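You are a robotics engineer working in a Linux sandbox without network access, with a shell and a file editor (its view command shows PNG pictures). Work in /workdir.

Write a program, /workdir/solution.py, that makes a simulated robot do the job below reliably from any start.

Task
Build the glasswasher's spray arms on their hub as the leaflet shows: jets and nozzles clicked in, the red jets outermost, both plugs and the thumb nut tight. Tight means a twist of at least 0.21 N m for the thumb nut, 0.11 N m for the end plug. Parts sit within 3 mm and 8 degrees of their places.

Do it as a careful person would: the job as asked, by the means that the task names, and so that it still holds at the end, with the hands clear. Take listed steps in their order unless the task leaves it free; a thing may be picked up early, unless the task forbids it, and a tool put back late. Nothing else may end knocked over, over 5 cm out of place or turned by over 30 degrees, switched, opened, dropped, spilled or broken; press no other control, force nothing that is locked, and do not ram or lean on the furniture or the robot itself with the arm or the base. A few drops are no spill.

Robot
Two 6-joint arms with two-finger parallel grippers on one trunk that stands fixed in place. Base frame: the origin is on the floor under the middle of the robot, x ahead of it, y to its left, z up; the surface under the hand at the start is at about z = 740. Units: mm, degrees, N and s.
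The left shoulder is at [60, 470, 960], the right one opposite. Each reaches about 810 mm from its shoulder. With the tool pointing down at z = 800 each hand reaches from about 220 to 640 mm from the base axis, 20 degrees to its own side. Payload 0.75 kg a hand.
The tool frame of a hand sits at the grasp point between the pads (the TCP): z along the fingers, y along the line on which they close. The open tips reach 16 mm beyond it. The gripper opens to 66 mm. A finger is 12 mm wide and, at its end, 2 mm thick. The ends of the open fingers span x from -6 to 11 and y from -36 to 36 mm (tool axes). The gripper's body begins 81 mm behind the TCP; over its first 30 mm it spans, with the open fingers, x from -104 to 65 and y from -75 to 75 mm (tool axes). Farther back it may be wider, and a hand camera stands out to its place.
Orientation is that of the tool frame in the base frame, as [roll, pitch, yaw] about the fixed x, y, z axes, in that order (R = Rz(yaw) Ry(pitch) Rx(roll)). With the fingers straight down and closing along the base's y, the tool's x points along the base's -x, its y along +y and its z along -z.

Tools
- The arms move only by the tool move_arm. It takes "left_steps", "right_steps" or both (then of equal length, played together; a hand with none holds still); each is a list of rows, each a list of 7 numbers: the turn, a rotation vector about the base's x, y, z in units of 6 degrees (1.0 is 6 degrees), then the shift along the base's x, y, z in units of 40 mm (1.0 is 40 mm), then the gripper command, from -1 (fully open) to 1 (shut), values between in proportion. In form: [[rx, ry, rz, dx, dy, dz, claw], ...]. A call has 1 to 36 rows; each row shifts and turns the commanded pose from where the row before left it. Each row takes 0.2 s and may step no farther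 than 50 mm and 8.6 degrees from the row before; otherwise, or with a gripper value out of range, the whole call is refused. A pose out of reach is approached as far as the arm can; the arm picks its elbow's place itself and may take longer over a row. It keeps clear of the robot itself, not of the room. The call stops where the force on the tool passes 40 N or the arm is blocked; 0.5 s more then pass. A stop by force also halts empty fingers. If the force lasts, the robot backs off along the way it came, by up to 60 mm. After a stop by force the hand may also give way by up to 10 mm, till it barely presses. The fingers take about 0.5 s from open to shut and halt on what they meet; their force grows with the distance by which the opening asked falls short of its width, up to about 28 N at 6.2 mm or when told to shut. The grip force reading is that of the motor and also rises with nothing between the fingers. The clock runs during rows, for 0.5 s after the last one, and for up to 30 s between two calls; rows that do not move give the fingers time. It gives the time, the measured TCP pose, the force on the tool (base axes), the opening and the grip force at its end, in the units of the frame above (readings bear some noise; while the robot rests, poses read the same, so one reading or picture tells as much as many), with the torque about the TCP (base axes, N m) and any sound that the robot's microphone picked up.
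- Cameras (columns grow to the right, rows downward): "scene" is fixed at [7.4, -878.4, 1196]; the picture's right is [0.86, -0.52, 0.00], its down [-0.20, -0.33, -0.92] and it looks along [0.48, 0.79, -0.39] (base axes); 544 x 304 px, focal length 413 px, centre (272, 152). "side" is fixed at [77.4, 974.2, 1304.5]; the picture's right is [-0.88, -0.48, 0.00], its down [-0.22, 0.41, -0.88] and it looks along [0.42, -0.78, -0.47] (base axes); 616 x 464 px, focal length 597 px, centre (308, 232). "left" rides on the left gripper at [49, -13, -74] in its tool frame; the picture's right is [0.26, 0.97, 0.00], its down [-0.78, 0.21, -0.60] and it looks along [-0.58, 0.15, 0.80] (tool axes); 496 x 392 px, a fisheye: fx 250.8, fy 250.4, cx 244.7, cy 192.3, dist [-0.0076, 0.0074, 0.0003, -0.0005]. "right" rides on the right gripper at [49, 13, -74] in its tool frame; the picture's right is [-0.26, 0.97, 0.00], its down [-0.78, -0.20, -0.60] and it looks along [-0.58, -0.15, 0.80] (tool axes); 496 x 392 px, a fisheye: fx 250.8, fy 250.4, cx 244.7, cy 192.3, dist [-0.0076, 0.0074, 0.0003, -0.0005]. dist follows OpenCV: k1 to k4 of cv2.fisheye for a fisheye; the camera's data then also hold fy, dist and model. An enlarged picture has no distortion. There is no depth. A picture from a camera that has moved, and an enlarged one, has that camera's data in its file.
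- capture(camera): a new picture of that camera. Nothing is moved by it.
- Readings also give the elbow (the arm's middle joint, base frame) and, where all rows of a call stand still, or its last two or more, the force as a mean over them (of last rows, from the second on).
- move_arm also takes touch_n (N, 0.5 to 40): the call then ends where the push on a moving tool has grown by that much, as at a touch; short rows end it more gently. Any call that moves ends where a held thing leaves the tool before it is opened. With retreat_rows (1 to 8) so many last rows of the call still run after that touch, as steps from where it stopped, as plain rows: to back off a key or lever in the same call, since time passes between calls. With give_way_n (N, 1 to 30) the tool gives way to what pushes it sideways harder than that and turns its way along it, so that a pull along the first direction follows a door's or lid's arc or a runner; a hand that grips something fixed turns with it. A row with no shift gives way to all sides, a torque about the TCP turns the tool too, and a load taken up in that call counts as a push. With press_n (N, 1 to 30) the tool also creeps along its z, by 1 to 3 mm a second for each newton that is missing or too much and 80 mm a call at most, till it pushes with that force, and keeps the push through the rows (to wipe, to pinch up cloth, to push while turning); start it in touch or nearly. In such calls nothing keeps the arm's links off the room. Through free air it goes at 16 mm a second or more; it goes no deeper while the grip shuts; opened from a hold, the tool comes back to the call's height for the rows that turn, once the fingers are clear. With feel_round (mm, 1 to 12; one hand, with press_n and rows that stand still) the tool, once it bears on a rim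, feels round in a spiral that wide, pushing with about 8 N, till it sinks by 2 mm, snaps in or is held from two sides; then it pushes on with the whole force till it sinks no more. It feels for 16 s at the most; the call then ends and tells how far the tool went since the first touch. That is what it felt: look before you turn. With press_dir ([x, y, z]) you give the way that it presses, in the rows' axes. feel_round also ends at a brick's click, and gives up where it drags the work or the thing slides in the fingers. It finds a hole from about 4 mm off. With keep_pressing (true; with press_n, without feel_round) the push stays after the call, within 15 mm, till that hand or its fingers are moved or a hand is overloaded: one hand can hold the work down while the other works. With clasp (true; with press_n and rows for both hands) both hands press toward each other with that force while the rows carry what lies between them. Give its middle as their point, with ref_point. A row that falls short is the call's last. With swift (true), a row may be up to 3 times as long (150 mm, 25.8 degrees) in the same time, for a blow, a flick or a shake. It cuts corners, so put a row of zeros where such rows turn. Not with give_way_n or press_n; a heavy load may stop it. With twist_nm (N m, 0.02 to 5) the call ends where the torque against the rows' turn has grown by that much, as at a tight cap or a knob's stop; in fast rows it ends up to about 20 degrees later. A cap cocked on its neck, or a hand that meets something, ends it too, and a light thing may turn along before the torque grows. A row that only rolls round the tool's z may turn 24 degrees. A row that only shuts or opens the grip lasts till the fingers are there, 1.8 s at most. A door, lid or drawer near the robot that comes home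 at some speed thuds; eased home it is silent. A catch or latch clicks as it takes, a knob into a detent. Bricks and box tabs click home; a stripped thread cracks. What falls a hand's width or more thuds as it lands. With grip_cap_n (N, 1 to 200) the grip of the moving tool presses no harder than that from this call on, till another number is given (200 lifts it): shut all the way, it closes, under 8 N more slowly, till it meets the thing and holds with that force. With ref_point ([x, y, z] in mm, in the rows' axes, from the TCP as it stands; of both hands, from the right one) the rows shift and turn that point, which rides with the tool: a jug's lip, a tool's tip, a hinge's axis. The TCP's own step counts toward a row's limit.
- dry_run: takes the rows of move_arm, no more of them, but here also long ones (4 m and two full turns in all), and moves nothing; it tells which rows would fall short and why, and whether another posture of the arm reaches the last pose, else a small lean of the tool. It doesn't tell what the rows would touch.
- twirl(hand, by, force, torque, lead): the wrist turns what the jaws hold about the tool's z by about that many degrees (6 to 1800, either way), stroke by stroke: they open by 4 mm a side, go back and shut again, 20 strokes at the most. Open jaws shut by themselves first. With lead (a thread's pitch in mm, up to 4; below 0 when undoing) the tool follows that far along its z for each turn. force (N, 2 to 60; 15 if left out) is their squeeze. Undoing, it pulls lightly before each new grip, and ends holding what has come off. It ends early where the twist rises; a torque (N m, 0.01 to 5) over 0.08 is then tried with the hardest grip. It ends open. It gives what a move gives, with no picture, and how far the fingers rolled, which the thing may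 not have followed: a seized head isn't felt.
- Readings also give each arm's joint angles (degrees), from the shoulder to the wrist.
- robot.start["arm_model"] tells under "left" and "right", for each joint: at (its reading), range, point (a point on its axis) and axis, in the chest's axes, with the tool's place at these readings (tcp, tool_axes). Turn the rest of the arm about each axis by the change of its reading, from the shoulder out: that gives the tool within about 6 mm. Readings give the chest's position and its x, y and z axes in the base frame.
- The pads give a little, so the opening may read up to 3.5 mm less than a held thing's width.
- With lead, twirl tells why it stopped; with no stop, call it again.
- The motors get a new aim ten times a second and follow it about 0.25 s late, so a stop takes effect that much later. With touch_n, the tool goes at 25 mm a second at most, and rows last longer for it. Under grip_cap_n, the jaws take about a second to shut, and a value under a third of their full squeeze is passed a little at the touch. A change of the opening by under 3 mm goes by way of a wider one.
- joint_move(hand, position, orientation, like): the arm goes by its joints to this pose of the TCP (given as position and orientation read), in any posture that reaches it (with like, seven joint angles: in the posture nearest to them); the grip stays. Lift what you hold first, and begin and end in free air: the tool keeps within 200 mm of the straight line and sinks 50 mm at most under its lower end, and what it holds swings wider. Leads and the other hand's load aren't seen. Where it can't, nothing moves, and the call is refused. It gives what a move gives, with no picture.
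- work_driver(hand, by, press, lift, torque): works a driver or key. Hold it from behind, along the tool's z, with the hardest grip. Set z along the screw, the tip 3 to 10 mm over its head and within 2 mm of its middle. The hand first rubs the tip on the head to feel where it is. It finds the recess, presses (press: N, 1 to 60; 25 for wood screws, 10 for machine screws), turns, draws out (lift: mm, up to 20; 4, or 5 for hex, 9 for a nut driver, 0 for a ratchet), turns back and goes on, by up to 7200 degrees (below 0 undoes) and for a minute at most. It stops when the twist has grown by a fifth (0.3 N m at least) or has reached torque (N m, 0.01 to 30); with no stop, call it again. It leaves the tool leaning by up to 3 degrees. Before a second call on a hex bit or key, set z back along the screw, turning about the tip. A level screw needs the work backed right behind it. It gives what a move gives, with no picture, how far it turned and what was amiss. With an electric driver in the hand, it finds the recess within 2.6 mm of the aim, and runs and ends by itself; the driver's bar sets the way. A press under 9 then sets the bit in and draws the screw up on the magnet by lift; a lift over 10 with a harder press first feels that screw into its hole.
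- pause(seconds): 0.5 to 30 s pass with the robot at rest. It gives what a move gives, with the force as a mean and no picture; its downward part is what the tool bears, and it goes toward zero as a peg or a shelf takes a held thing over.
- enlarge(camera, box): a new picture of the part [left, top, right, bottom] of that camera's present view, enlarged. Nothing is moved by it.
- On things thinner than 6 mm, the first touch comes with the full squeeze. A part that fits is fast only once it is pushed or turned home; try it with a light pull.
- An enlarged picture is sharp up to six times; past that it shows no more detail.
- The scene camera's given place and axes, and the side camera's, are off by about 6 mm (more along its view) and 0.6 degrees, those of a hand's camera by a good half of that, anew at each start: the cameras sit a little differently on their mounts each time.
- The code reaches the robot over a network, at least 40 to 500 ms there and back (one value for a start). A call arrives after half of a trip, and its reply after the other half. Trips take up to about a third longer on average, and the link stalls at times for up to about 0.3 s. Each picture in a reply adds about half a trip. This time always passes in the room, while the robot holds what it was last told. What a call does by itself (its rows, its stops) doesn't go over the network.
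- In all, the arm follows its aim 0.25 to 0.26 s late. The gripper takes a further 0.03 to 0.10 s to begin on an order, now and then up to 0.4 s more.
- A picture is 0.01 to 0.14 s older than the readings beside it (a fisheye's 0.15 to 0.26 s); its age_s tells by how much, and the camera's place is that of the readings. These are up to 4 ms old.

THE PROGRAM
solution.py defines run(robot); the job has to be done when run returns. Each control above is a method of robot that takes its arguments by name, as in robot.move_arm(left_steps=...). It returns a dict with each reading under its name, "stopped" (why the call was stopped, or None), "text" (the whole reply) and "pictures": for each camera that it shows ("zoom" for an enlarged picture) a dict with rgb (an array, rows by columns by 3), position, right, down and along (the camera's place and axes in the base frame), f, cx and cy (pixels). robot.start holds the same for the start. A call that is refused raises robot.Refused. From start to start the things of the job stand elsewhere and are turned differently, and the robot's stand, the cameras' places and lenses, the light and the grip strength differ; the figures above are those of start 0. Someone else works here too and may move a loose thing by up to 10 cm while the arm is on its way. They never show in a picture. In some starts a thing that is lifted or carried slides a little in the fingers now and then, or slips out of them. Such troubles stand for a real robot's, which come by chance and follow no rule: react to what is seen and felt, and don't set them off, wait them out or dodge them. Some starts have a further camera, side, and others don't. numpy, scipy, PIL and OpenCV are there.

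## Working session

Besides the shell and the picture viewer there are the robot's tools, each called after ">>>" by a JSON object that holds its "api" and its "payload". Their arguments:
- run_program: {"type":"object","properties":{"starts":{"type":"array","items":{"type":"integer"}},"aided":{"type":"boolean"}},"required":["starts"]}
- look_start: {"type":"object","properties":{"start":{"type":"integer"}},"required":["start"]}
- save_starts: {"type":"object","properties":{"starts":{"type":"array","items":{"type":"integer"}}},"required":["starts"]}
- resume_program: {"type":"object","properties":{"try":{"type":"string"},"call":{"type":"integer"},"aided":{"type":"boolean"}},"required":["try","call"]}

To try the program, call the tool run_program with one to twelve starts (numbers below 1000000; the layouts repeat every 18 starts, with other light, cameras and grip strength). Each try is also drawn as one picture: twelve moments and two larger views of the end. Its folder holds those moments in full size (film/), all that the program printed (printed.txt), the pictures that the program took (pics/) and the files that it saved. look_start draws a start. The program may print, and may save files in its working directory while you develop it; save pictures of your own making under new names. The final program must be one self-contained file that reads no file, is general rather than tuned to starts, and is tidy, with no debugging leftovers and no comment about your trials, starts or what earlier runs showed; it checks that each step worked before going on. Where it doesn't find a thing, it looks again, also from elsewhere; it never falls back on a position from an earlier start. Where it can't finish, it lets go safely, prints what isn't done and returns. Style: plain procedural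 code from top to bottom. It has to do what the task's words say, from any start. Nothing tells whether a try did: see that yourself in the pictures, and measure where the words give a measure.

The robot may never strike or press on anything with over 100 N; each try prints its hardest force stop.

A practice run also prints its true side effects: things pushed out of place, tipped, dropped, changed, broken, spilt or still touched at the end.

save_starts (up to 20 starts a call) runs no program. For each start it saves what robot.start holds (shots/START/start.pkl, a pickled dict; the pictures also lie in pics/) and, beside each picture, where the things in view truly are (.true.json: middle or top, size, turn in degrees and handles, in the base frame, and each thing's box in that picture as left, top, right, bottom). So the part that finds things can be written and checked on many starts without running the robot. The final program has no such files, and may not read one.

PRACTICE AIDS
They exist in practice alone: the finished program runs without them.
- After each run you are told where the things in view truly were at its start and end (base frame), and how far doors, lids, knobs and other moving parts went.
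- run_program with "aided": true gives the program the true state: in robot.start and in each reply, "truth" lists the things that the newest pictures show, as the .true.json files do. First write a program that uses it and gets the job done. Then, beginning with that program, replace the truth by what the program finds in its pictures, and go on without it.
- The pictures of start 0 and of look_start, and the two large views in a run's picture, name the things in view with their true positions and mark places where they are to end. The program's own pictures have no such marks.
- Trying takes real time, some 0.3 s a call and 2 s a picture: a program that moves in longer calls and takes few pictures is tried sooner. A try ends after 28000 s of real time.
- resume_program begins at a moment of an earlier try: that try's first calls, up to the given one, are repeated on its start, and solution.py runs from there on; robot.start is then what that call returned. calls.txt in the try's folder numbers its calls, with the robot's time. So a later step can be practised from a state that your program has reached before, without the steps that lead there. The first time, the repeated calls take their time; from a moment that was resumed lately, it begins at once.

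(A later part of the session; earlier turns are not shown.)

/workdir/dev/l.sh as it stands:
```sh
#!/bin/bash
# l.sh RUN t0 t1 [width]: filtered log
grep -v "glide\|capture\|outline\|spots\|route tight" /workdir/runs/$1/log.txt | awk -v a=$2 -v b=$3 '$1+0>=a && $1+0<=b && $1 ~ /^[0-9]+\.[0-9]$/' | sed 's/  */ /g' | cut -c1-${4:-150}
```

View /workdir/dev/o.png

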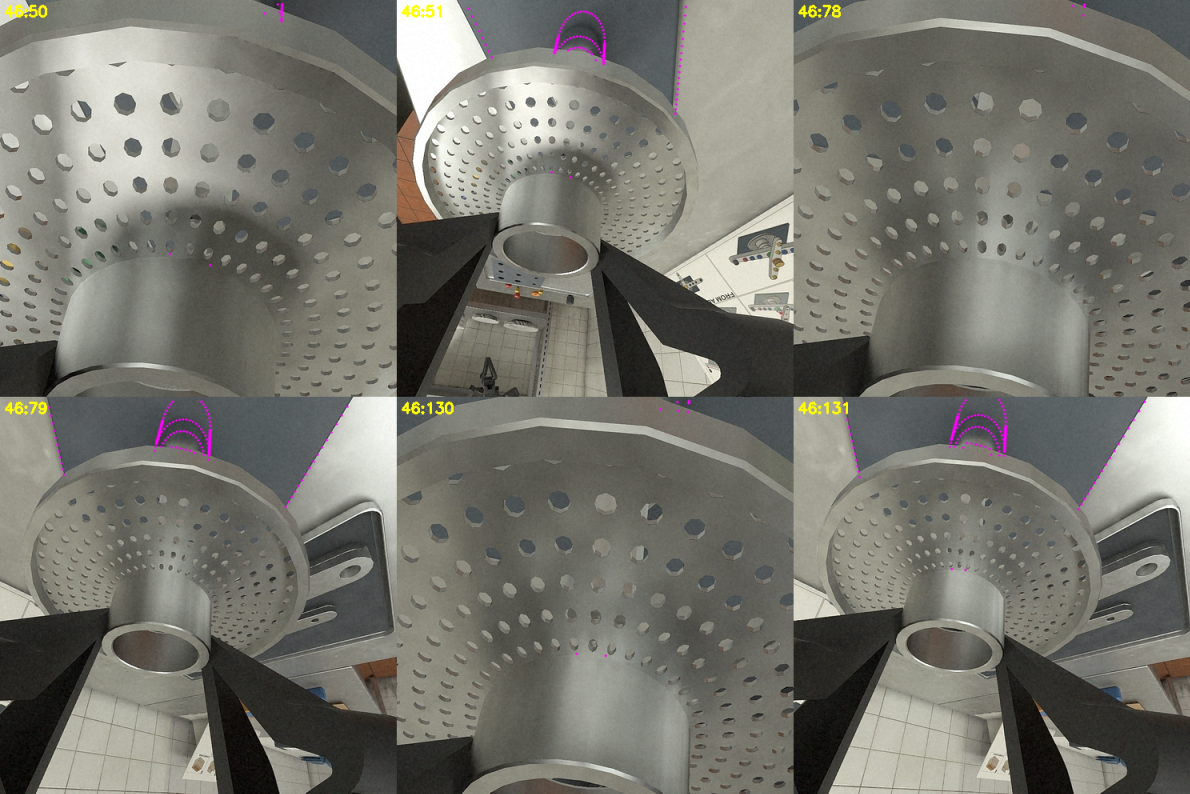

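```bash
cd /workdir; dev/l.sh 033_start44 1204 1490 150 | grep -v "spots\|outline" | head -100
```

```text
1204.2 inspect nozzle v 176 [412.1 2.2 740. ] d [ 0. 1.4 -0.7] tilt 0.34 sup 0.81 0.74
1204.2 LEG 15 nozzle [412.1 2.2 740. ] left [ 15. 3.5 108. 0. ] to [467.9 167.6 863.9] cost 1.03
1218.1 inspect nozzle v 177 [414.3 -1.9 743. ] d [ 2.2 -4.1 3.1] tilt 0.17 sup 0.85 0.76
1225.9 grip 12.5 24.7
1231.6 held v 178 [-0.5 1.4 -0.4] [-1. 0.1 0.3] sup 0.66 toll 0.0
1231.6 carrier v 179 [354.8 174.3 856.7] d [ 1.5 -1.5 -0.9] [-0. -0.3 -0.2] sup 0.81 368
1238.4 at 0 0 [-0.1 -1.9 2.6] [-0.2 0.6 4.4]
1239.4 at 0 3 [-1.1 -3.9 -1. ] [-1.9 2.5 5.7]
1242.7 at 0 3 wiggle [ 0. -2.7 -1.1] [ 3.9 -3. 3.6]
1242.7 held v 181 [ 0.2 -0.3 -0.1] [-0.2 -1.4 0.1] sup 0.89 toll 0.0
1242.7 carrier v 182 [354.7 173.6 855.7] d [-0.1 -0.7 -1. ] [-0.4 3.6 -2.8] sup 0.76 337
1242.7 entered? [ 1.4 -8.8 7.2] tilt 4.82
1242.7 RETRY 15
1245.8 held v 184 [-1. 0.1 0.4] [-0.5 -0.7 0.1] sup 0.76 toll 0.0
1245.8 carrier v 185 [354.6 173.9 856.7] d [-0.1 0.3 -0.8] [-0.2 -0.4 -1.4] sup 0.79 357
1252.0 at 0 0 [ 1.8 -0.6 1.5] [-0.9 1.1 3.8]
1252.9 at 0 3 [ 1.8 -1.2 -0.8] [-3. 2.2 5.1]
1255.8 at 0 3 wiggle [ 2.2 -0.9 -1.1] [ 3.9 -3.2 3.4]
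1255.8 held v 187 [ 0.4 0.3 -0.3] [ 0.1 0.4 -0. ] sup 0.88 toll 0.0
1255.8 carrier v 188 [355. 173.8 856. ] d [ 0.4 -0.1 -0.7] [0.5 3.4 1.2] sup 0.81 334
1255.8 entered? [3.5 0.8 6.6] tilt 2.77
1255.8 RETRY 15
1258.8 held v 190 [-0.4 0.1 0.3] [ 0. -0. -0.] sup 0.77 toll 0.0
1258.8 carrier v 191 [354.7 174.2 856.7] d [-0.3 0.4 -0.9] [-0.2 -0.4 -0.1] sup 0.8 360
1264.0 at 0 0 [-2.5 1. 0.8] [0.8 0.6 2.1]
1265.2 at 0 3 [-2.2 0.4 -2.6] [0.7 1.1 4.3]
1268.5 at 0 3 wiggle [-1.5 0.1 -3. ] [ 5. -2.8 1.6]
1268.5 held v 193 [ 0.5 -0.2 -0.2] [ 0.1 1.1 -0. ] sup 0.85 toll 0.0
1268.5 carrier v 194 [354.8 174. 856.2] d [ 0. -0.2 -0.5] [0.7 3.4 0.1] sup 0.81 341
1268.5 entered? [-0.3 0. 4.8] tilt 2.18
1271.4 move_arm {'heard': 'snap'}
1271.4 at 0 6 [-0.5 0.1 -4.1] snap [-2.8 3. 8.8]
1275.6 carrier v 196 [354.7 174.2 856.6] d [-0.1 0.2 -1. ] [-0. -0.3 -0.8] sup 0.77 372
1275.6 seated? 15 v 198 [-0.7 -0.3 0.1] tilt 0.57 sup 0.94 toll 0.0
1275.6 CHECKPOINT 15 call 721
1275.6 LEG 16 nozzle [332.1 18.8 743. ] right [ 45. 3.5 216. 0. ] to [240.8 190.5 863.8] cost 4.95
1287.3 inspect nozzle v 199 [329.1 23.1 741.1] d [-3. 4.4 -1.9] tilt 0.55 sup 0.8 0.83
1287.3 LEG 16 nozzle [329.1 23.1 741.1] right [ 52.5 3.5 216. 0. ] to [240.8 190.5 863.8] cost 8.81
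1290.4 inspect nozzle v 200 [329.1 23.5 741.4] d [0. 0.3 0.3] tilt 0.69 sup 0.78 0.87
1297.2 grip 12.5 24.8
1302.0 held v 201 [-0.1 1.2 -0.9] [ 0. 0.3 -0. ] sup 0.67 toll 0.0
1302.0 carrier v 202 [352.6 174.2 856.4] d [-2.1 -0. -1.2] [ 0.3 -0.1 -0.9] sup 0.57 471
1309.8 at 0 0 [ 1.1 -0.3 1. ] [1.3 1. 2. ]
1310.8 at 0 3 [ 0.8 1. -3.6] [-2.6 -3.6 5.8]
1314.1 at 0 3 wiggle [ 0.8 1.5 -4.1] [-1.3 -3.9 4.6]
1314.1 held v 204 [ 0.1 -0. 0.4] [ 0.1 -0.5 -0.1] sup 0.7 toll 0.0
1314.1 carrier v 205 [352.3 174.8 857.1] d [-0.3 0.6 0.7] [-0.5 -4.4 1.6] sup 0.54 449
1314.1 entered? [-0.1 -1.5 3.6] tilt 4.51
1317.7 at 0 6 [-0.6 1.6 -2.2] [3.5 6.7 5.1]
1317.7 held v 207 [-2.9 -0. 0.3] [ 0.1 -10.9 -0.1] sup 0.71 toll 0.0
1317.7 carrier v 208 [353.2 175.1 857.5] d [0.9 0.3 0.3] [-0.8 -1.7 -0.2] sup 0.52 438
1317.7 entered? [0.4 0.6 3.3] tilt 11.9
1317.7 RETRY 16
1321.8 held v 210 [-0.4 -0.1 0.8] [-0.1 -1.8 0. ] sup 0.58 toll 0.0
1321.8 carrier v 211 [353.1 172.7 858.7] d [-0.2 -2.4 1.1] [ 0.2 0.7 -0.8] sup 0.51 446
1331.7 UNSETTLED 3.43
1336.7 held v 213 [ 0.4 -0.2 0.5] [-0.2 -0.2 0.1] sup 0.67 toll 0.0
1344.2 inspect nozzle v 214 [422.1 -26.7 741.4] d [-0.1 0.9 0.2] tilt 0.73 sup 0.76 0.85
1344.2 LEG 16 nozzle [422.1 -26.7 741.4] left [22.5 3.5 24. 0. ] to [239.4 189.5 868. ] cost 1.15
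1355.5 inspect nozzle v 215 [424.3 -31.4 743.3] d [ 2.2 -4.7 1.9] tilt 0.06 sup 0.83 0.81
1360.4 grip 12.5 25.2
1365.8 held v 216 [-0.7 1.3 0. ] [-0.4 -0.4 0.1] sup 0.71 toll 0.0
1365.8 carrier v 217 [355.5 172.6 856.7] d [ 2.4 -0.2 -0.9] [-0. -0.1 3.2] sup 0.8 177
1374.7 at 0 0 [-0. 1.1 2. ] [-1.1 0.7 5.9]
1375.7 at 0 3 [-0.2 -0.4 -0.4] [-0.7 2. 5.2]
1378.8 at 0 3 wiggle [ 1.3 -0.6 -0.3] [ 1.6 -2.5 4. ]
1378.8 held v 219 [ 0. -0.3 -0. ] [ 0. 0.4 -0. ] sup 0.85 toll 0.0
1378.8 carrier v 220 [355.5 172.1 855.8] d [ 0. -0.5 -0.9] [-0.5 -3.6 -2.5] sup 0.78 121
1378.8 entered? [0.8 4.2 7.9] tilt 4.37
1378.8 RETRY 16
1381.9 held v 222 [ 0.2 -0. -0.2] [ 0.1 -0.3 -0. ] sup 0.68 toll 0.0
1381.9 carrier v 223 [356.3 172.4 856.6] d [ 0.8 0.3 -1. ] [-0.1 -0.1 -0.3] sup 0.76 176
1387.0 at 0 0 [0.5 0.3 2.7] [-0.2 -1.8 4.6]
1388.1 at 0 3 [ 2.3 -2.1 -1.1] [ 0.8 -0.7 3.6]
1391.2 at 0 3 wiggle [ 2.9 -2.1 -1.9] [ 2. -3.5 1.6]
1391.2 held v 225 [-1.1 0.2 -0.4] [ 0.2 -6.4 -0. ] sup 0.76 toll 0.0
1391.2 carrier v 226 [356.1 172.3 855.2] d [-0.2 -0.1 -1.5] [-0.6 -3.6 0.1] sup 0.77 90
1391.2 entered? [ 1.2 -1.8 7.8] tilt 4.67
1391.2 RETRY 16
1394.2 held v 228 [-0.9 -0.4 0.4] [ 0.6 -0.9 -0.2] sup 0.67 toll 0.0
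1394.2 carrier v 229 [357.5 173.4 858.5] d [1.4 1.2 0.9] [0. 0.3 1.5] sup 0.83 107
1404.9 at 0 0 [-2.9 1.7 1.4] [0.5 0.4 3. ]
1405.8 at 0 3 [-2.9 0.4 -0.9] [-0.5 1.9 3.4]
1409.0 at 0 3 wiggle [-0.3 1. -2.9] [ 0. -3.7 1.8]
1409.0 held v 231 [ 2.9 0.6 -0.2] [ 0.2 13.3 -0.1] sup 0.62 toll 0.0
1409.0 carrier v 232 [356.5 173. 856.9] d [-1.1 -0.5 -1.6] [-0.6 -4.4 -1. ] sup 0.79 108
1409.0 entered? [-0.7 -0.2 7.1] tilt 16.91
1409.0 RETRY 16
1413.1 held v 234 [ 0.9 -0.9 -1. ] [ 1.1 1.7 -0.6] sup 0.7 toll 0.0
1413.1 carrier v 235 [358.4 172.6 857.3] d [ 2. -0.4 -0.3] [-0.1 0.4 1.7] sup 0.69 250
1423.5 at 0 0 [ 1.7 -2.4 1.2] [-0.2 0.2 2. ]
1424.5 at 0 3 [ 2. -3.2 -0.7] [ 0.7 -1. 3. ]
1427.6 at 0 3 wiggle [ 2.6 -3.6 -1.4] [ 3. -3.4 0.4]
1427.6 held v 237 [ 1.2 0.2 -0.6] [-0.3 4.4 0.2] sup 0.82 toll 0.0
1427.6 carrier v 238 [357.4 172.2 856. ] d [-1. -0.3 -1.3] [-0.7 -4.5 -1.8] sup 0.83 133
1427.6 entered? [ 1.5 -1.5 9.1] tilt 8.48
1427.6 RETRY 16
1430.9 held v 240 [ 0.1 -0.1 0.3] [-0. 0. 0.] sup 0.75 toll 0.0
1430.9 carrier v 241 [357.4 172.8 856.1] d [-0.1 0.6 -1.5] [-0.3 -0.3 -0.5] sup 0.69 346
1437.0 at 0 0 [-4.5 3.7 2.5] [-0.5 0.3 4.6]
```

```bash
cd /workdir/dev; wc -l src/*; cat mk.sh mkfinal.sh; cat final.py; cat src/dbg.py
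```

```text
   370 src/a_base.py
    63 src/b_calib.py
   222 src/c_fit.py
   183 src/d_things.py
    70 src/dbg.py
   181 src/e_find.py
   159 src/f_plan.py
    92 src/g_act.py
   156 src/h_moves.py
    71 src/i_hub.py
   245 src/j_see.py
   577 src/k_do.py
  2389 total
#!/bin/bash
# mk.sh X : solution = sources + dbg + dev/X.py
cd /workdir; cat dev/src/[a-y]_*.py dev/src/dbg.py dev/$1.py > solution.py; python3 -m py_compile solution.py && wc -l solution.py
#!/bin/bash
# the clean, self-contained program
cd /workdir; cat dev/src/[a-y]_*.py dev/final.py | grep -v '#DBG' > solution.py; python3 -m py_compile solution.py && wc -l solution.py


def stand_down(hand):
    """Sets down what the hand still holds and takes the hand clear of the work."""
    try:
        if hand.held:
            set_aside(hand)
        park(hand)
    except (RuntimeError, world.robot.Refused) as trouble:
        print(f"The {hand.name} hand could not be cleared: {trouble}")


def run(robot):
    set_up(robot)
    try:
        for hand in world.hands:
            anchor(hand)
        survey()
        prepare_site()
        build()
    except (RuntimeError, robot.Refused) as trouble:
        print(f"Stopped: {trouble}")
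    for hand in world.hands if world.hub else ():
        stand_down(hand)
    left_over = [kind for step, (kind, *_) in enumerate(STEPS) if step not in world.done]
    print("Not done: " + ", ".join(left_over) if left_over else "The spray arms are built.")
import pickle, time, traceback, os
np.set_printoptions(precision=1, suppress=True, linewidth=200)
DBG = Record(views=[], file=None, truth={}, on=True, t0=time.time())
def log(*a):
    if not DBG.on: return
    if DBG.file is None: DBG.file = open('log.txt', 'w')
    a = [round(float(x), 2) if isinstance(x, (float, np.floating)) else x for x in a]
    print('%6.1f' % world.reading.get('time', 0), *a, file=DBG.file, flush=True)
def plain(x):
    return x
def debug_view(view, reply):
    view.number = len(DBG.views)
    d = {k: v for k, v in vars(view).items() if k not in ('hand', 'rgb')}
    d.update(hand=view.hand.name, truth=reply.get('truth'), time=world.reading['time'], held=getattr(view.hand.held, 'kind', None))
    DBG.views.append(d); os.makedirs('views',exist_ok=True); cv2.imwrite(f'views/{view.number}.png',view.rgb)
def debug_save():
    hands = [{k: v for k, v in vars(h).items() if k in ('name', 'side', 'shoulder', 'offset', 'given_mount', 'mount', 'lens')} for h in world.hands]
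    pickle.dump(dict(views=DBG.views, hands=hands, extra=getattr(DBG, 'extra', None)), open('log.pkl', 'wb'))
def guarded(fn, robot):
    try: fn(robot)
    except Exception:
        log(traceback.format_exc()); print(traceback.format_exc()[-400:])
    finally:
        log('cpu', time.process_time(), 'MB', __import__('resource').getrusage(0).ru_maxrss//1024, 'wall', time.time() - DBG.t0); debug_save()


TRUE_NAME={'hub':'spray arm hub','blue jet':'wash jet','red jet':'drive jet','nozzle':'rinse nozzle'}
def gauge(things,T):
    "rigid 2D map from truth to my frame, and the residuals"
    A=[];B=[];N=[]
    for t in T:
        c=[p for p in things if TRUE_NAME.get(p.kind,p.kind)==t['name']]
        if not c: N.append(t['name']+' MISSING'); continue
        mid=lambda p:p.place+p.shape.height/2*p.axes[:,2]
        p=min(c,key=lambda p:norm(mid(p)-t['centre']))
        if norm(mid(p)-t['centre'])>30: N.append(t['name']+' WRONG'); continue
        A.append(t['centre']);B.append(mid(p))
    A=np.array(A,float);B=np.array(B); a=A.mean(0);b=B.mean(0); z=((B-b)[:,0]+1j*(B-b)[:,1])@((A-a)[:,0]-1j*(A-a)[:,1]); R=about(2,np.degrees(np.angle(z)))
    return R,b-R@a,B-b-(A-a)@R.T,N
def start_no(): return int(os.getcwd().split('_start')[-1].split('/')[0].split('_')[0])
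def cached_survey(s):
    set_calibration(np.load(f'/workdir/runs/sv{s}/cal.npy'),[])
    L=pickle.load(open(f'/workdir/runs/sv{s}/things.pkl','rb')); T=[new_thing(*a) for a in L]
    world.trays,world.room,world.table,world.hub,world.loose=T[:3],T[3:6],T[6],T[7],T[8:]; world.leaflet=T[5]; world.fitted={}
    for h,g in zip(world.hands,np.load(f'/workdir/runs/sv{s}/grey.npy')): h.grey=g
DBG.calls=0
def debug_fit(f,views,others):
    for v in views:
        if getattr(v,'number',None) is not None and v.number<len(DBG.views): DBG.views[v.number].setdefault('drawn',[]).append(np.vstack([visible_edges(t,v,f+list(others))[1] for t in f]).astype(np.float32))
def debug_call(name,args,reply):
    DBG.calls+=1
    if reply.get('time',0)>2900: raise TimeoutError('time cap')
    if reply.get('truth'): DBG.truth=reply['truth']
    odd={k:v for k,v in reply.items() if not k.startswith(('left','right','chest')) and 'times;' not in k and 'so far' not in k and k not in('stopped','text','time','pictures','truth')}
    if reply['stopped'] or odd: log('      ',name,reply['stopped'] or '',odd or '')
def checkpoint(tag):
    log('CHECKPOINT',tag,'call',DBG.calls)
    d={k:v for k,v in vars(world).items() if k not in('robot',)}; d['reading']={k:v for k,v in world.reading.items() if k!='pictures'}
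    pickle.dump((d,DBG.calls),open(f'cp_{tag}.pkl','wb'))
def restore(robot):
    "dev/resume.txt names a checkpoint"
    if robot.start['time']<.01: return False
    d,DBG.calls=pickle.load(open('/workdir/runs/'+open('/workdir/dev/resume.txt').read().strip(),'rb')); vars(world).update(d); world.robot=robot
    for t in world.loose+list(world.fitted.values())+[world.hub]: t.shape=SHAPES[t.kind]; t.proud=getattr(t,"proud",0.); t.turned=getattr(t,"turned",0.); t.looks=getattr(t,"looks",0)
    world.done=d.get('done',set(range(world.next))); world.missed=d.get('missed',[]); world.snags=d.get('snags',[])
    for h in world.hands: h.bias=getattr(h,'bias',np.zeros(6)); h.span=getattr(h,'span',0.); h.failures=getattr(h,'failures',[])
    return True
DBG.extra=[]
def debug_lag(hand,reply,options):
    if not options and not reply['stopped']: DBG.extra.append(dict(hand=hand.name,cmd=hand.command.copy(),q=joints_of(hand,*read_pose(hand)),F=reading(hand,'force'),M=reading(hand,'moment'),t=reply['time'],held=getattr(hand.held,'kind',None),bias=hand.bias.copy()))
```

```bash
cd /workdir/dev; cat src/a_base.py src/f_plan.py
```

```text
"""Builds the glasswasher's spray arms on their hub, in the order of the leaflet."""
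from types import SimpleNamespace as Record

import cv2
import numpy as np
from scipy.fft import fft2, ifft2
from scipy.ndimage import gaussian_filter1d
from scipy.sparse import coo_matrix
from scipy.sparse.csgraph import dijkstra
from scipy.spatial import cKDTree
from scipy.spatial.transform import Rotation

HANDS = ("left", "right")
TABLE = 740.0
UP = np.array([0.0, 0.0, 1.0])
world = Record()


# ---------------------------------------------------------------- geometry

def turn(vector):
    """Rotation matrices of rotation vectors given in degrees."""
    vector = np.asarray(vector, float)
    return Rotation.from_rotvec(vector.reshape(-1, 3), degrees=True).as_matrix().reshape(vector.shape + (3,))


def turn_of(matrix):
    return Rotation.from_matrix(matrix).as_rotvec(degrees=True)


def about(axis, degrees):
    """Rotation matrices about the x (0), y (1) or z (2) axis."""
    angle = np.radians(degrees)
    matrix = np.zeros(np.shape(angle) + (3, 3))
    i, j = (axis + 1) % 3, (axis + 2) % 3
    matrix[..., axis, axis] = 1
    matrix[..., i, i] = matrix[..., j, j] = np.cos(angle)
    matrix[..., j, i] = np.sin(angle)
    matrix[..., i, j] = -np.sin(angle)
    return matrix


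def norm(vector):
    return np.sqrt((np.asarray(vector, float) ** 2).sum(-1))


def unit(vector):
    return vector / (norm(vector)[..., None] + 1e-12)


def apply(matrix, vector):
    return (matrix @ np.asarray(vector, float)[..., None])[..., 0]


def inverse(matrix):
    return np.swapaxes(matrix, -1, -2)


def wrap(degrees, period=360):
    return (degrees + period / 2) % period - period / 2


def bearing(vector):
    return np.degrees(np.arctan2(vector[..., 1], vector[..., 0]))


def angle_between(first, second):
    return np.degrees(np.arccos(np.clip((first * second).sum(-1), -1, 1)))


def tilt_of(direction):
    return angle_between(direction, UP)


def heading(degrees):
    return about(2, degrees)[..., 0]


def grid(*axes):
    """All combinations of the given values, one to a row."""
    return np.stack(np.meshgrid(*axes, indexing="ij"), -1).reshape(-1, len(axes)).astype(float)


# ---------------------------------------------------------------- kinematics

UPPER_ARM, FOREARM, HAND_LENGTH = 305.94, 300.0, 200.0
FINGERTIP = np.array([2.9, 0.0, 16.4])
STIFFNESS = np.array([1.2, 2.5, 2.4, 1.0, 1.0, 0.35])  # N m for each degree
FINGERS_DOWN = np.diag([-1.0, 1.0, -1.0])
JOINT_LOW = np.array([-150, -60, 15, -165, 9, -168.0])
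JOINT_HIGH = np.array([150, 81, 150, 165, 121, 168.0])
COMMAND_RANGE = (JOINT_LOW - 5, JOINT_HIGH + [5, -0.5, 5, 5, 4, 5])


def tool_axes(yaw, lean=0.0, roll=0.0):
    """The tool faces yaw, its fingers reach out that way by lean, and it is rolled sideways."""
    return about(2, yaw) @ about(0, roll) @ about(1, -np.asarray(lean)) @ FINGERS_DOWN


def elbow_and_wrist(hand, joints):
    swing, upper, fore = about(2, joints[..., 0]), joints[..., 1], joints[..., 1] + joints[..., 2]
    elbow = hand.shoulder + UPPER_ARM * (swing @ about(1, upper))[..., 2]
    return elbow, elbow + FOREARM * (swing @ about(1, fore))[..., 2]


def pose_of(hand, joints):
    axes = (about(2, joints[..., 0]) @ about(1, joints[..., 1] + joints[..., 2]) @ about(2, joints[..., 3])
            @ about(1, joints[..., 4]) @ about(2, joints[..., 5]))
    return elbow_and_wrist(hand, joints)[1] + HAND_LENGTH * axes[..., 2], axes


def joints_of(hand, place, axes):
    wrist = place - HAND_LENGTH * axes[..., 2] - hand.shoulder
    cosine = (norm(wrist) ** 2 - UPPER_ARM ** 2 - FOREARM ** 2) / (2 * UPPER_ARM * FOREARM)
    bend = np.arccos(np.clip(cosine, -1, 1))
    lift = (np.arctan2(norm(wrist[..., :2]), wrist[..., 2])
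            - np.arctan2(FOREARM * np.sin(bend), UPPER_ARM + FOREARM * np.cos(bend)))
    rest = inverse(about(2, bearing(wrist)) @ about(1, np.degrees(lift + bend))) @ axes
    return np.degrees(np.stack([np.radians(bearing(wrist)), lift, bend,
                                np.arctan2(rest[..., 1, 2], rest[..., 0, 2]),
                                np.radians(tilt_of(rest[..., 2])),
                                np.arctan2(rest[..., 2, 1], -rest[..., 2, 0])], -1))


def joint_margin(hand, joints):
    """Degrees by which true joint angles stay inside the arm's useful range."""
    read = joints - hand.offset
    return np.minimum(read - JOINT_LOW, JOINT_HIGH - read).min(-1)


# ---------------------------------------------------------------- robot calls

def call(name, **arguments):
    reply = getattr(world.robot, name)(**arguments)
    if "left_position" in reply:
        world.reading = reply
    world.heard += " " + str(reply.get("heard", ""))
    debug_call(name, arguments, reply)  #DBG
    return reply


def reading(hand, name):
    return world.reading[hand.name + "_" + name]


def read_pose(hand):
    angles = reading(hand, "orientation")
    return np.array(reading(hand, "position")), Rotation.from_euler("xyz", angles, degrees=True).as_matrix()


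def true_joints(hand):
    return joints_of(hand, *read_pose(hand)) + hand.offset


def true_pose(hand):
    return pose_of(hand, true_joints(hand))


def camera_axes(picture):
    return Rotation.from_matrix(np.c_[picture["right"], picture["down"], picture["along"]]).as_matrix()


def set_up(robot):
    world.robot, world.reading, world.hands, world.heard = robot, robot.start, [], ""
    world.hub, world.loose, world.fitted, world.done, world.missed, world.snags = None, [], {}, set(), [], []
    for name in HANDS:
        shoulder = np.add(robot.start["arm_model"][name]["point"][1], robot.start["chest position"])
        hand = Record(name=name, side=np.sign(shoulder[1]), shoulder=shoulder.round(), offset=np.zeros(6),
                      opening=66.0, span=0.0, held=None, bias=np.zeros(6), failures=[])
        place, axes = read_pose(hand)
        picture = robot.start["pictures"][name]
        hand.given_mount = (axes.T @ (picture["position"] - place), axes.T @ camera_axes(picture))
        hand.mount = hand.given_mount
        hand.lens = lens_of(picture)
        hand.command = joints_of(hand, place, axes)
        world.hands.append(hand)


# ---------------------------------------------------------------- motion

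def sag_and_friction(joints):
    """How far each joint hangs below its aim, and how far it trails it, in degrees."""
    sag = np.zeros(joints.shape) + [0, 0.62, 0.57, 0, -0.18, 0]
    sag[..., 1] += 0.9 * np.sin(np.radians(joints[..., 1]))
    friction = np.zeros(joints.shape) + [0.25, 0, 0.5, 0.19, 0.15, 0.33]
    friction[..., 1] = 0.58 * sag[..., 1]
    return sag, friction


def rows_for(hand, commands):
    places, axes = pose_of(hand, np.vstack([hand.command, commands]))
    claw = np.full((len(commands), 1), np.clip(1 - hand.opening / 33, -1, 1))
    return np.hstack([turn_of(axes[1:] @ inverse(axes[:-1])) / 6, np.diff(places, axis=0) / 40, claw]).tolist()


def play(moves, **options):
    """Sends (hand, commanded joints) pairs of equal length as rows; False if the move was stopped."""
    for first in range(0, len(moves[0][1]), 36):
        rows = {hand.name + "_steps": rows_for(hand, path[first:first + 36]) for hand, path in moves}
        reply = call("move_arm", **rows, **options)
        for hand, path in moves:
            hand.command = path[first:first + 36][-1]
            debug_lag(hand, reply, options)  #DBG
        if reply["stopped"]:
            for hand, _ in moves:
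                anchor(hand)
            return False
    return True


def path_lengths(hand, path):
    """Distance along a joint path, in which a degree of turn counts as 5.5 mm."""
    places, axes = pose_of(hand, path)
    steps = np.maximum(norm(np.diff(places, axis=0)), 5.5 * norm(turn_of(axes[1:] @ inverse(axes[:-1]))))
    return np.r_[0, np.cumsum(steps + 1e-6)]


def along(path, lengths, at):
    return np.stack([np.interp(at, lengths, column) for column in path.T], -1)


def give_under(hand, joints, force):
    """By how many degrees the aim has to lie beyond each soft joint for the fingertips to exert a force."""
    places, axes = pose_of(hand, joints + 0.01 * np.vstack([np.zeros(6), np.eye(6)]))
    tips = places + axes @ FINGERTIP
    return (tips[1:] - tips[0]) @ force / np.radians(10) / STIFFNESS


def paced(hand, waypoints, speed, force):
    """Commands, one to a row, that lead through true joint angles with an easy start and end."""
    path = np.vstack([true_joints(hand), waypoints]) - hand.offset
    path = along(path, np.arange(len(path)), np.linspace(0, len(path) - 1, 6 * len(path)))
    lengths = path_lengths(hand, path)
    for count in range(1, 400):
        steps = np.minimum(speed, np.minimum(np.arange(1, count + 1) * 10.0, np.arange(count, 0, -1) * 7.0 - 3))
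        if steps.sum() >= lengths[-1]:
            break
    path = along(path, lengths, np.r_[0, np.cumsum(steps)] / steps.sum() * lengths[-1])
    sag, friction = sag_and_friction(path[1:])
    sag += hand.bias - give_under(hand, path[len(path) // 2], force)
    commands, lead = path[1:] - sag, np.clip((hand.command - path[0] + sag[0]) / friction[0], -1, 1)
    for row, change in enumerate(np.diff(path, axis=0)):
        lead = np.clip(lead + change / 0.12, -1, 1)
        commands[row] += lead * friction[row]
    return commands


def within_rows(hand, commands):
    """Keeps the commands inside the joints' range and splits any step that is longer than a row may be."""
    path = np.vstack([hand.command, np.clip(commands, *COMMAND_RANGE)])
    while True:
        pieces = np.ceil(np.diff(path_lengths(hand, path)) / 45).astype(int)
        if pieces.max() == 1:
            return path[1:]
        path = np.vstack([path[:1]] + [np.linspace(a, b, n + 1)[1:] for a, b, n in zip(path[:-1], path[1:], pieces)])


def follow(moves, speed=40.0, rest=0, force=np.zeros(3), **options):
    """Leads each hand through its true joint angles at so many mm a row, then rests so many rows."""
    paths = [within_rows(hand, paced(hand, waypoints, speed, force)) for hand, waypoints in moves]
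    count = max(map(len, paths)) + rest
    return play([(hand, path[np.minimum(np.arange(count), len(path) - 1)]) for (hand, _), path in zip(moves, paths)],
                **options)


def anchor(hand):
    """Makes the commanded pose known again, by setting it where the hand rests or, if that is refused, a little higher."""
    read = joints_of(hand, *read_pose(hand))
    for lift in (0, 1, 3, 8):
        hand.command = np.clip(read - sag_and_friction(read)[0], *COMMAND_RANGE) + lift * np.array([0, -1.5, 1.5, 0, 0, 0])
        place, axes = pose_of(hand, hand.command)
        try:
            call("joint_move", hand=hand.name, position=place.tolist(), like=list(reading(hand, "joint angles")),
                 orientation=Rotation.from_matrix(axes).as_euler("xyz", degrees=True).tolist())
            return
        except world.robot.Refused:
            log("ANCHOR REFUSED", traceback.format_exc()[-100:])  #DBG
            hand.command = read


# ---------------------------------------------------------------- cameras

def lens_of(picture):
    height, width = picture["rgb"].shape[:2]
    fisheye = picture.get("model") == "fisheye"
    return Record(focal=np.array([picture["f"], picture.get("fy", picture["f"])]), size=np.array([width, height]),
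                  middle=np.array([picture["cx"], picture["cy"]]), dist=picture["dist"] if fisheye else None)


def distortion(lens, angle):
    return 1 + sum(k * angle ** (2 * i + 2) for i, k in enumerate(lens.dist))


def to_pixels(lens, points):
    """Pixels of points given in the camera's axes."""
    if lens.dist is None:
        return lens.middle + lens.focal * points[..., :2] / np.maximum(points[..., 2:], 1e-3)
    radius = norm(points[..., :2]) + 1e-9
    angle = np.arctan2(radius, points[..., 2])
    return lens.middle + lens.focal * points[..., :2] * (angle * distortion(lens, angle) / radius)[..., None]


def to_rays(lens, pixels):
    flat = (pixels - lens.middle) / lens.focal
    if lens.dist is None:
        return unit(np.concatenate([flat, np.ones(flat.shape[:-1] + (1,))], -1))
    angle = radius = norm(flat)[..., None] + 1e-9
    for _ in range(3):
        angle = radius / distortion(lens, angle)
    return np.concatenate([np.sin(angle) * flat / radius, np.cos(angle)], -1)


def camera_pose(hand, place, axes):
    return place + apply(axes, hand.mount[0]), axes @ hand.mount[1]


def locate_view(view):
    view.tool = pose_of(view.hand, view.joints + view.hand.offset)
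    view.place, view.axes = camera_pose(view.hand, *view.tool)


def project(view, points):
    return to_pixels(view.lens, (points - view.place) @ view.axes)


def rays(view, pixels):
    return to_rays(view.lens, np.asarray(pixels, float)) @ view.axes.T


def take_view(hand, box=None):
    """A picture of the hand's camera, enlarged if a box is given, with the camera's true pose."""
    if box is None:
        reply = call("capture", camera=hand.name)
    else:
        reply = call("enlarge", camera=hand.name, box=[float(value) for value in box])
    picture = next(iter(reply["pictures"].values()))
    axes = camera_axes(picture) @ hand.given_mount[1].T
    view = Record(hand=hand, rgb=picture["rgb"], lens=lens_of(picture), opening=reading(hand, "opening"),
                  joints=joints_of(hand, picture["position"] - axes @ hand.given_mount[0], axes))
    locate_view(view)
    debug_view(view, reply)  #DBG
    return view


# ---------------------------------------------------------------- the gripper

FINGER = [(16.4, -2.1, 7.9, 0.1, 1.7), (-24, -16.5, 16, 4, 19.5), (-45, -24, 27, 6, 26), (-81, -30, 28, 0, 30)]


def finger_sections(opening, margin=0.0):
    """Corners of both fingers' cross-sections in the tool's axes, by finger and section."""
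    return np.array([[[(x, side * (opening / 2 + y), z + margin) for x in (back - margin, front + margin)
                       for y in (inner - margin, outer + margin)] for z, back, front, inner, outer in FINGER]
                     for side in (-1, 1)])


def clear_of_fingers(view, margin):
    """A mask of the picture without the lens's dark rim, the gripper and so many mm round the fingers."""
    width, height = view.lens.size
    lines = to_rays(view.lens, grid(np.arange(1, height, 4), np.arange(1, width, 4))[:, ::-1])
    clear = (lines[:, 2] > 0.52) & (lines @ view.hand.mount[1][2] > 0.34)
    mask = cv2.resize(np.uint8(255) * clear.reshape(-1, (width + 2) // 4), (width, height), interpolation=cv2.INTER_NEAREST)
    mask[:3], mask[-3:], mask[:, :3], mask[:, -3:] = 0, 0, 0, 0
    for finger in finger_sections(view.opening, margin):
        for corners in np.hstack([finger[:-1], finger[1:]]):
            points = corners[:, None] + np.linspace(0, 1, 9)[:, None, None, None] * (corners - corners[:, None])
            local = (points.reshape(-1, 3) - view.hand.mount[0]) @ view.hand.mount[1]
            pixels = np.clip(to_pixels(view.lens, local[local[:, 2] > 1]), -2e4, 2e4)
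            cv2.fillConvexPoly(mask, cv2.convexHull(pixels.round().astype(np.int32)), 0)
    return mask
# ---------------------------------------------------------------- keeping clear

BODY_BALLS = np.array([(x, y, -96, 16) for x in (-22, -2, 16) for y in range(-60, 61, 24)]
                      + [(x, y, z, 18) for x, z in ((47, -88), (50, -115)) for y in (-24, 0, 24)]
                      + [(-88, 0, -114, 24), (-55, 0, -130, 24), (-25, 0, -125, 24), (0, 0, -145, 42), (0, 0, -200, 42)], float)


def hand_balls(opening):
    """Balls (x, y, z, radius in the tool's axes) that fill the gripper."""
    balls, table = [], np.array(FINGER)[::-1]
    for z in (15.6, 10, 2, -9, -24, -42, -62):
        back, front, inner, outer = (np.interp(z, table[:, 0], column) for column in table.T[1:])
        radius = (outer - inner) / 2
        balls += [(x, side * (opening / 2 + inner + radius), z, radius) for side in (-1, 1)
                  for x in np.linspace(back + radius, front - radius, 3)]
    return np.vstack([balls, BODY_BALLS])


def thing_balls(shape):
    """Balls, in its own axes, that cover a thing."""
    points = grid(np.linspace(-1, 1, 2 * int(shape.blocks[:, 0].max() / 20) + 1),
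                  np.linspace(-1, 1, 2 * int(shape.blocks[:, 1].max() / 20) + 1))
    radius = min(shape.blocks[:, 1].max(), 15)
    points = points * (shape.blocks[:, :2].max(0) - radius)
    return np.c_[points, np.full((len(points), 2), [min(shape.middle, radius - 2), radius])]


def points_of(thing):
    """Middles and radii of the balls that cover a thing where it is."""
    balls = thing_balls(thing.shape)
    return thing.place + balls[:, :3] @ thing.axes.T, balls[:, 3]


def obstacles(*without):
    return [thing for thing in world.room + world.trays + [world.hub] + world.loose + list(world.fitted.values())
            if not any(thing is other for other in without)]


def clearance(hand, joints, balls, things, far=40.0):
    """The least gap between the things and the forearm or the tool's balls, at each row of joint angles."""
    places, axes = pose_of(hand, joints)
    elbows, wrists = elbow_and_wrist(hand, joints)
    forearm = wrists[:, None] + np.array([[0.2], [0.4], [0.6]]) * (elbows - wrists)[:, None]
    points = np.hstack([places[:, None] + balls[:, :3] @ inverse(axes), forearm]).reshape(-1, 3)
    radii, gaps = np.tile(np.r_[balls[:, 3], [40] * 3], len(joints)), np.full(len(points), far)
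    x, y, bottom = points[:, 0].copy(), points[:, 1].copy(), points[:, 2] - radii - far
    for thing in things:
        span, top = thing.shape.reach + far + radii, thing.place[2] + thing.shape.height
        top = top if thing.axes[2, 2] > 0.999 else top + thing.shape.reach
        near = np.flatnonzero((bottom < top) & (np.abs(x - thing.place[0]) < span) & (np.abs(y - thing.place[1]) < span))
        gaps[near] = np.minimum(gaps[near], distance_to(thing, points[near]) - radii[near])
    return gaps.reshape(len(joints), -1).min(1)


def carried_balls(hand):
    balls = hand_balls(hand.opening if hand.held is None else hand.span)
    if hand.held is None:
        return balls
    own = thing_balls(hand.held.shape)
    return np.vstack([balls, np.c_[hand.hold[0] + own[:, :3] @ hand.hold[1].T, own[:, 3]]])


def route(hand, goal):
    """A short path of joint angles to the goal that rises over, or draws back from, whatever is in the way."""
    start = true_joints(hand)
    length = path_lengths(hand, np.linspace(start, goal, 12))[-1]
    count = int(np.clip(length / 18, 3, 70))
    nodes = grid(np.arange(count), np.arange(20), np.arange(3))
    joints = (start + nodes[:, :1] / (count - 1) * (goal - start) + nodes[:, 1:2] * [0, -1.8, 0, 0, 1.8, 0]
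              + nodes[:, 2:] * [0, -7.0, 14, 0, -7, 0])
    joints[:, 4] = np.clip(joints[:, 4], min(start[4], goal[4], 16), max(start[4], goal[4], 116))
    gaps = clearance(hand, joints, carried_balls(hand), obstacles(hand.held))
    toll = 1 + ((40 - gaps) / 13) ** 4 + 1e4 * (joint_margin(hand, joints) < -4)
    a, b = cKDTree(nodes).query_pairs(1.8, output_type="ndarray").T
    lengths = norm((nodes[a] - nodes[b]) * [length / count + 1, 15, 45]) * (toll[a] + toll[b])
    before = dijkstra(coo_matrix((lengths, (a, b)), shape=(len(nodes),) * 2), False, 0, True)[1]
    chain = [(count - 1) * 60]
    while chain[-1]:
        chain.append(before[chain[-1]])
    path = joints[chain[::-1]]
    padded = np.vstack([2 * path[0] - path[:0:-1], path, 2 * path[-1] - path[-2::-1]])
    if gaps[chain].min() < 8: log("route tight", gaps[chain[::-1]])  #DBG
    return gaussian_filter1d(padded, 1.0, axis=0)[len(path):2 * len(path) - 1]


# ---------------------------------------------------------------- choosing grips

# A grip is (lean from the part's axis, extra height, azimuth about that axis, roll). Its style is what stays the same
# when the part is carried; a roll of 90 degrees holds a lying part by its ends.
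STYLES = np.vstack([grid(np.arange(-172.5, 181, 7.5), [0, 3.5], [0], [0]), grid([0], [0, 1.5], [0], [-90, 90])])
GRIP_DEPTH, GAP, HOVER, SPARE_REACH = 4.5, 4.0, 42.0, 9.0


def is_endwise(grip):
    return np.abs(np.asarray(grip)[..., 3]) > 45


def grip_width(thing, grip):
    return thing.shape.height if is_endwise(grip) else thing.shape.width


def grip_pose(thing, grip):
    """The tool's pose on a thing; the tips stay above the foot of the band by which it is held."""
    lean, extra, azimuth, roll = np.moveaxis(np.asarray(grip, float), -1, 0)
    low, high = thing.shape.band
    low += np.maximum(1.5 + (thing.shape.width / 2 + GAP) * np.abs(np.sin(np.radians(roll))), high - low - 14)
    cosine, sine = np.cos(np.radians(lean)), np.abs(np.sin(np.radians(lean)))
    height = np.where(cosine > 0, np.minimum(low + GRIP_DEPTH * cosine + 5 * sine + extra, max(high, 8) + 2 * cosine),
                      np.minimum(low + 5, thing.shape.height - 2 + GRIP_DEPTH * cosine - 5 * sine) - extra)
    height, depth = np.where(is_endwise(grip), thing.shape.middle, height), GRIP_DEPTH - extra * is_endwise(grip)
    axes = thing.axes @ tool_axes(azimuth, lean, roll)
    return thing.place + height[..., None] * thing.axes[:, 2] - apply(axes, FINGERTIP - depth[..., None] * UP), axes


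def pose_costs(hand, places, axes, opening, things, rise=15.0):
    """What each pose of the tool costs: awkward postures, narrow room and poses that failed before cost more.

    Up on the work the arm has to keep some reach to spare, for corrections.
    """
    joints, tilt = joints_of(hand, places, axes), tilt_of(-axes[..., 2])
    before = joints_of(hand, places - HOVER * axes[..., 2], axes)
    spare = SPARE_REACH * (places[:, 2:] > TABLE + 75) * unit(elbow_and_wrist(hand, joints)[1] - hand.shoulder)
    margin = np.min([joint_margin(hand, joints_of(hand, places + shift, axes)) for shift in (spare, rise * UP)], 0)
    margin = np.minimum(margin, joint_margin(hand, joints))
    good = (margin > 1.5) & (joint_margin(hand, before) > -3) & (tilt < 63)
    costs = np.full(len(places), np.inf)
    if good.any():
        balls = hand_balls(min(66, opening))
        balls[:, 3] += np.interp(balls[:, 2], [-90, 0, 10], [4, -1, -2])
        room = np.minimum(clearance(hand, joints[good], balls, things, 15),
                          clearance(hand, before[good], hand_balls(min(66, opening + 22)), things, 15))
        costs[good] = 8 * np.exp(-room) + 0.5 * np.exp(-room / 6)
    for place, failed in hand.failures:
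        costs += 2.0 * (norm(places - place) < 35) * ((axes * failed).sum((1, 2)) > 2.75)
    return (costs + (tilt / 45) ** 4 + 0.5 * (axes[:, 2, 0] > 0.1) + 3 * np.exp(-np.maximum(margin, 0) / 5)
            + (joints[:, 3] / 200) ** 2 + (joints[:, 5] / 200) ** 2)


def grip_costs(hand, thing, grips, things, gap=GAP, rise=15.0):
    shallow = grips[:, 1] * (0.25 if thing.shape.height < 10 else 0.03)
    shallow = shallow + (np.maximum(np.abs(grips[:, 0]) - 35, 0) / 10) ** 2 * (thing.shape.stem > 0 and is_aloft(thing))
    return (pose_costs(hand, *grip_pose(thing, grips), grip_width(thing, grips[0]) + 2 * gap, things, rise)
            + ((grips[:, 0] - 10) / 90) ** 2 + shallow + (wrap(grips[:, 3], 90) / 10) ** 2 + is_endwise(grips))


def best_grips(thing, things, gap=GAP, may_roll=False):
    """By hand and style, the cost of the best grip on a thing in this pose, and that grip."""
    may_roll = may_roll and (not thing.shape.round or abs(thing.axes[2, 2]) < 0.5)
    turns = grid([0], [0], np.arange(0, 360, 12 if thing.shape.round else 180), np.arange(-12, 13, 6) if may_roll else [0])
    grips = (STYLES[:, None] + turns).reshape(-1, 4)
    likely = tilt_of(-grip_pose(thing, grips)[1][..., 2]) < 63
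    costs = np.full((len(world.hands), len(grips)), np.inf)
    for own, hand in zip(costs, world.hands):
        for group in filter(np.any, (likely & is_endwise(grips), likely & ~is_endwise(grips))):
            own[group] = grip_costs(hand, thing, grips[group], things, gap, headroom(thing))
    costs = costs.reshape(len(world.hands), len(STYLES), -1)
    return Record(costs=costs.min(2), grips=grips[np.arange(len(STYLES)) * len(turns) + costs.argmin(2)])
```

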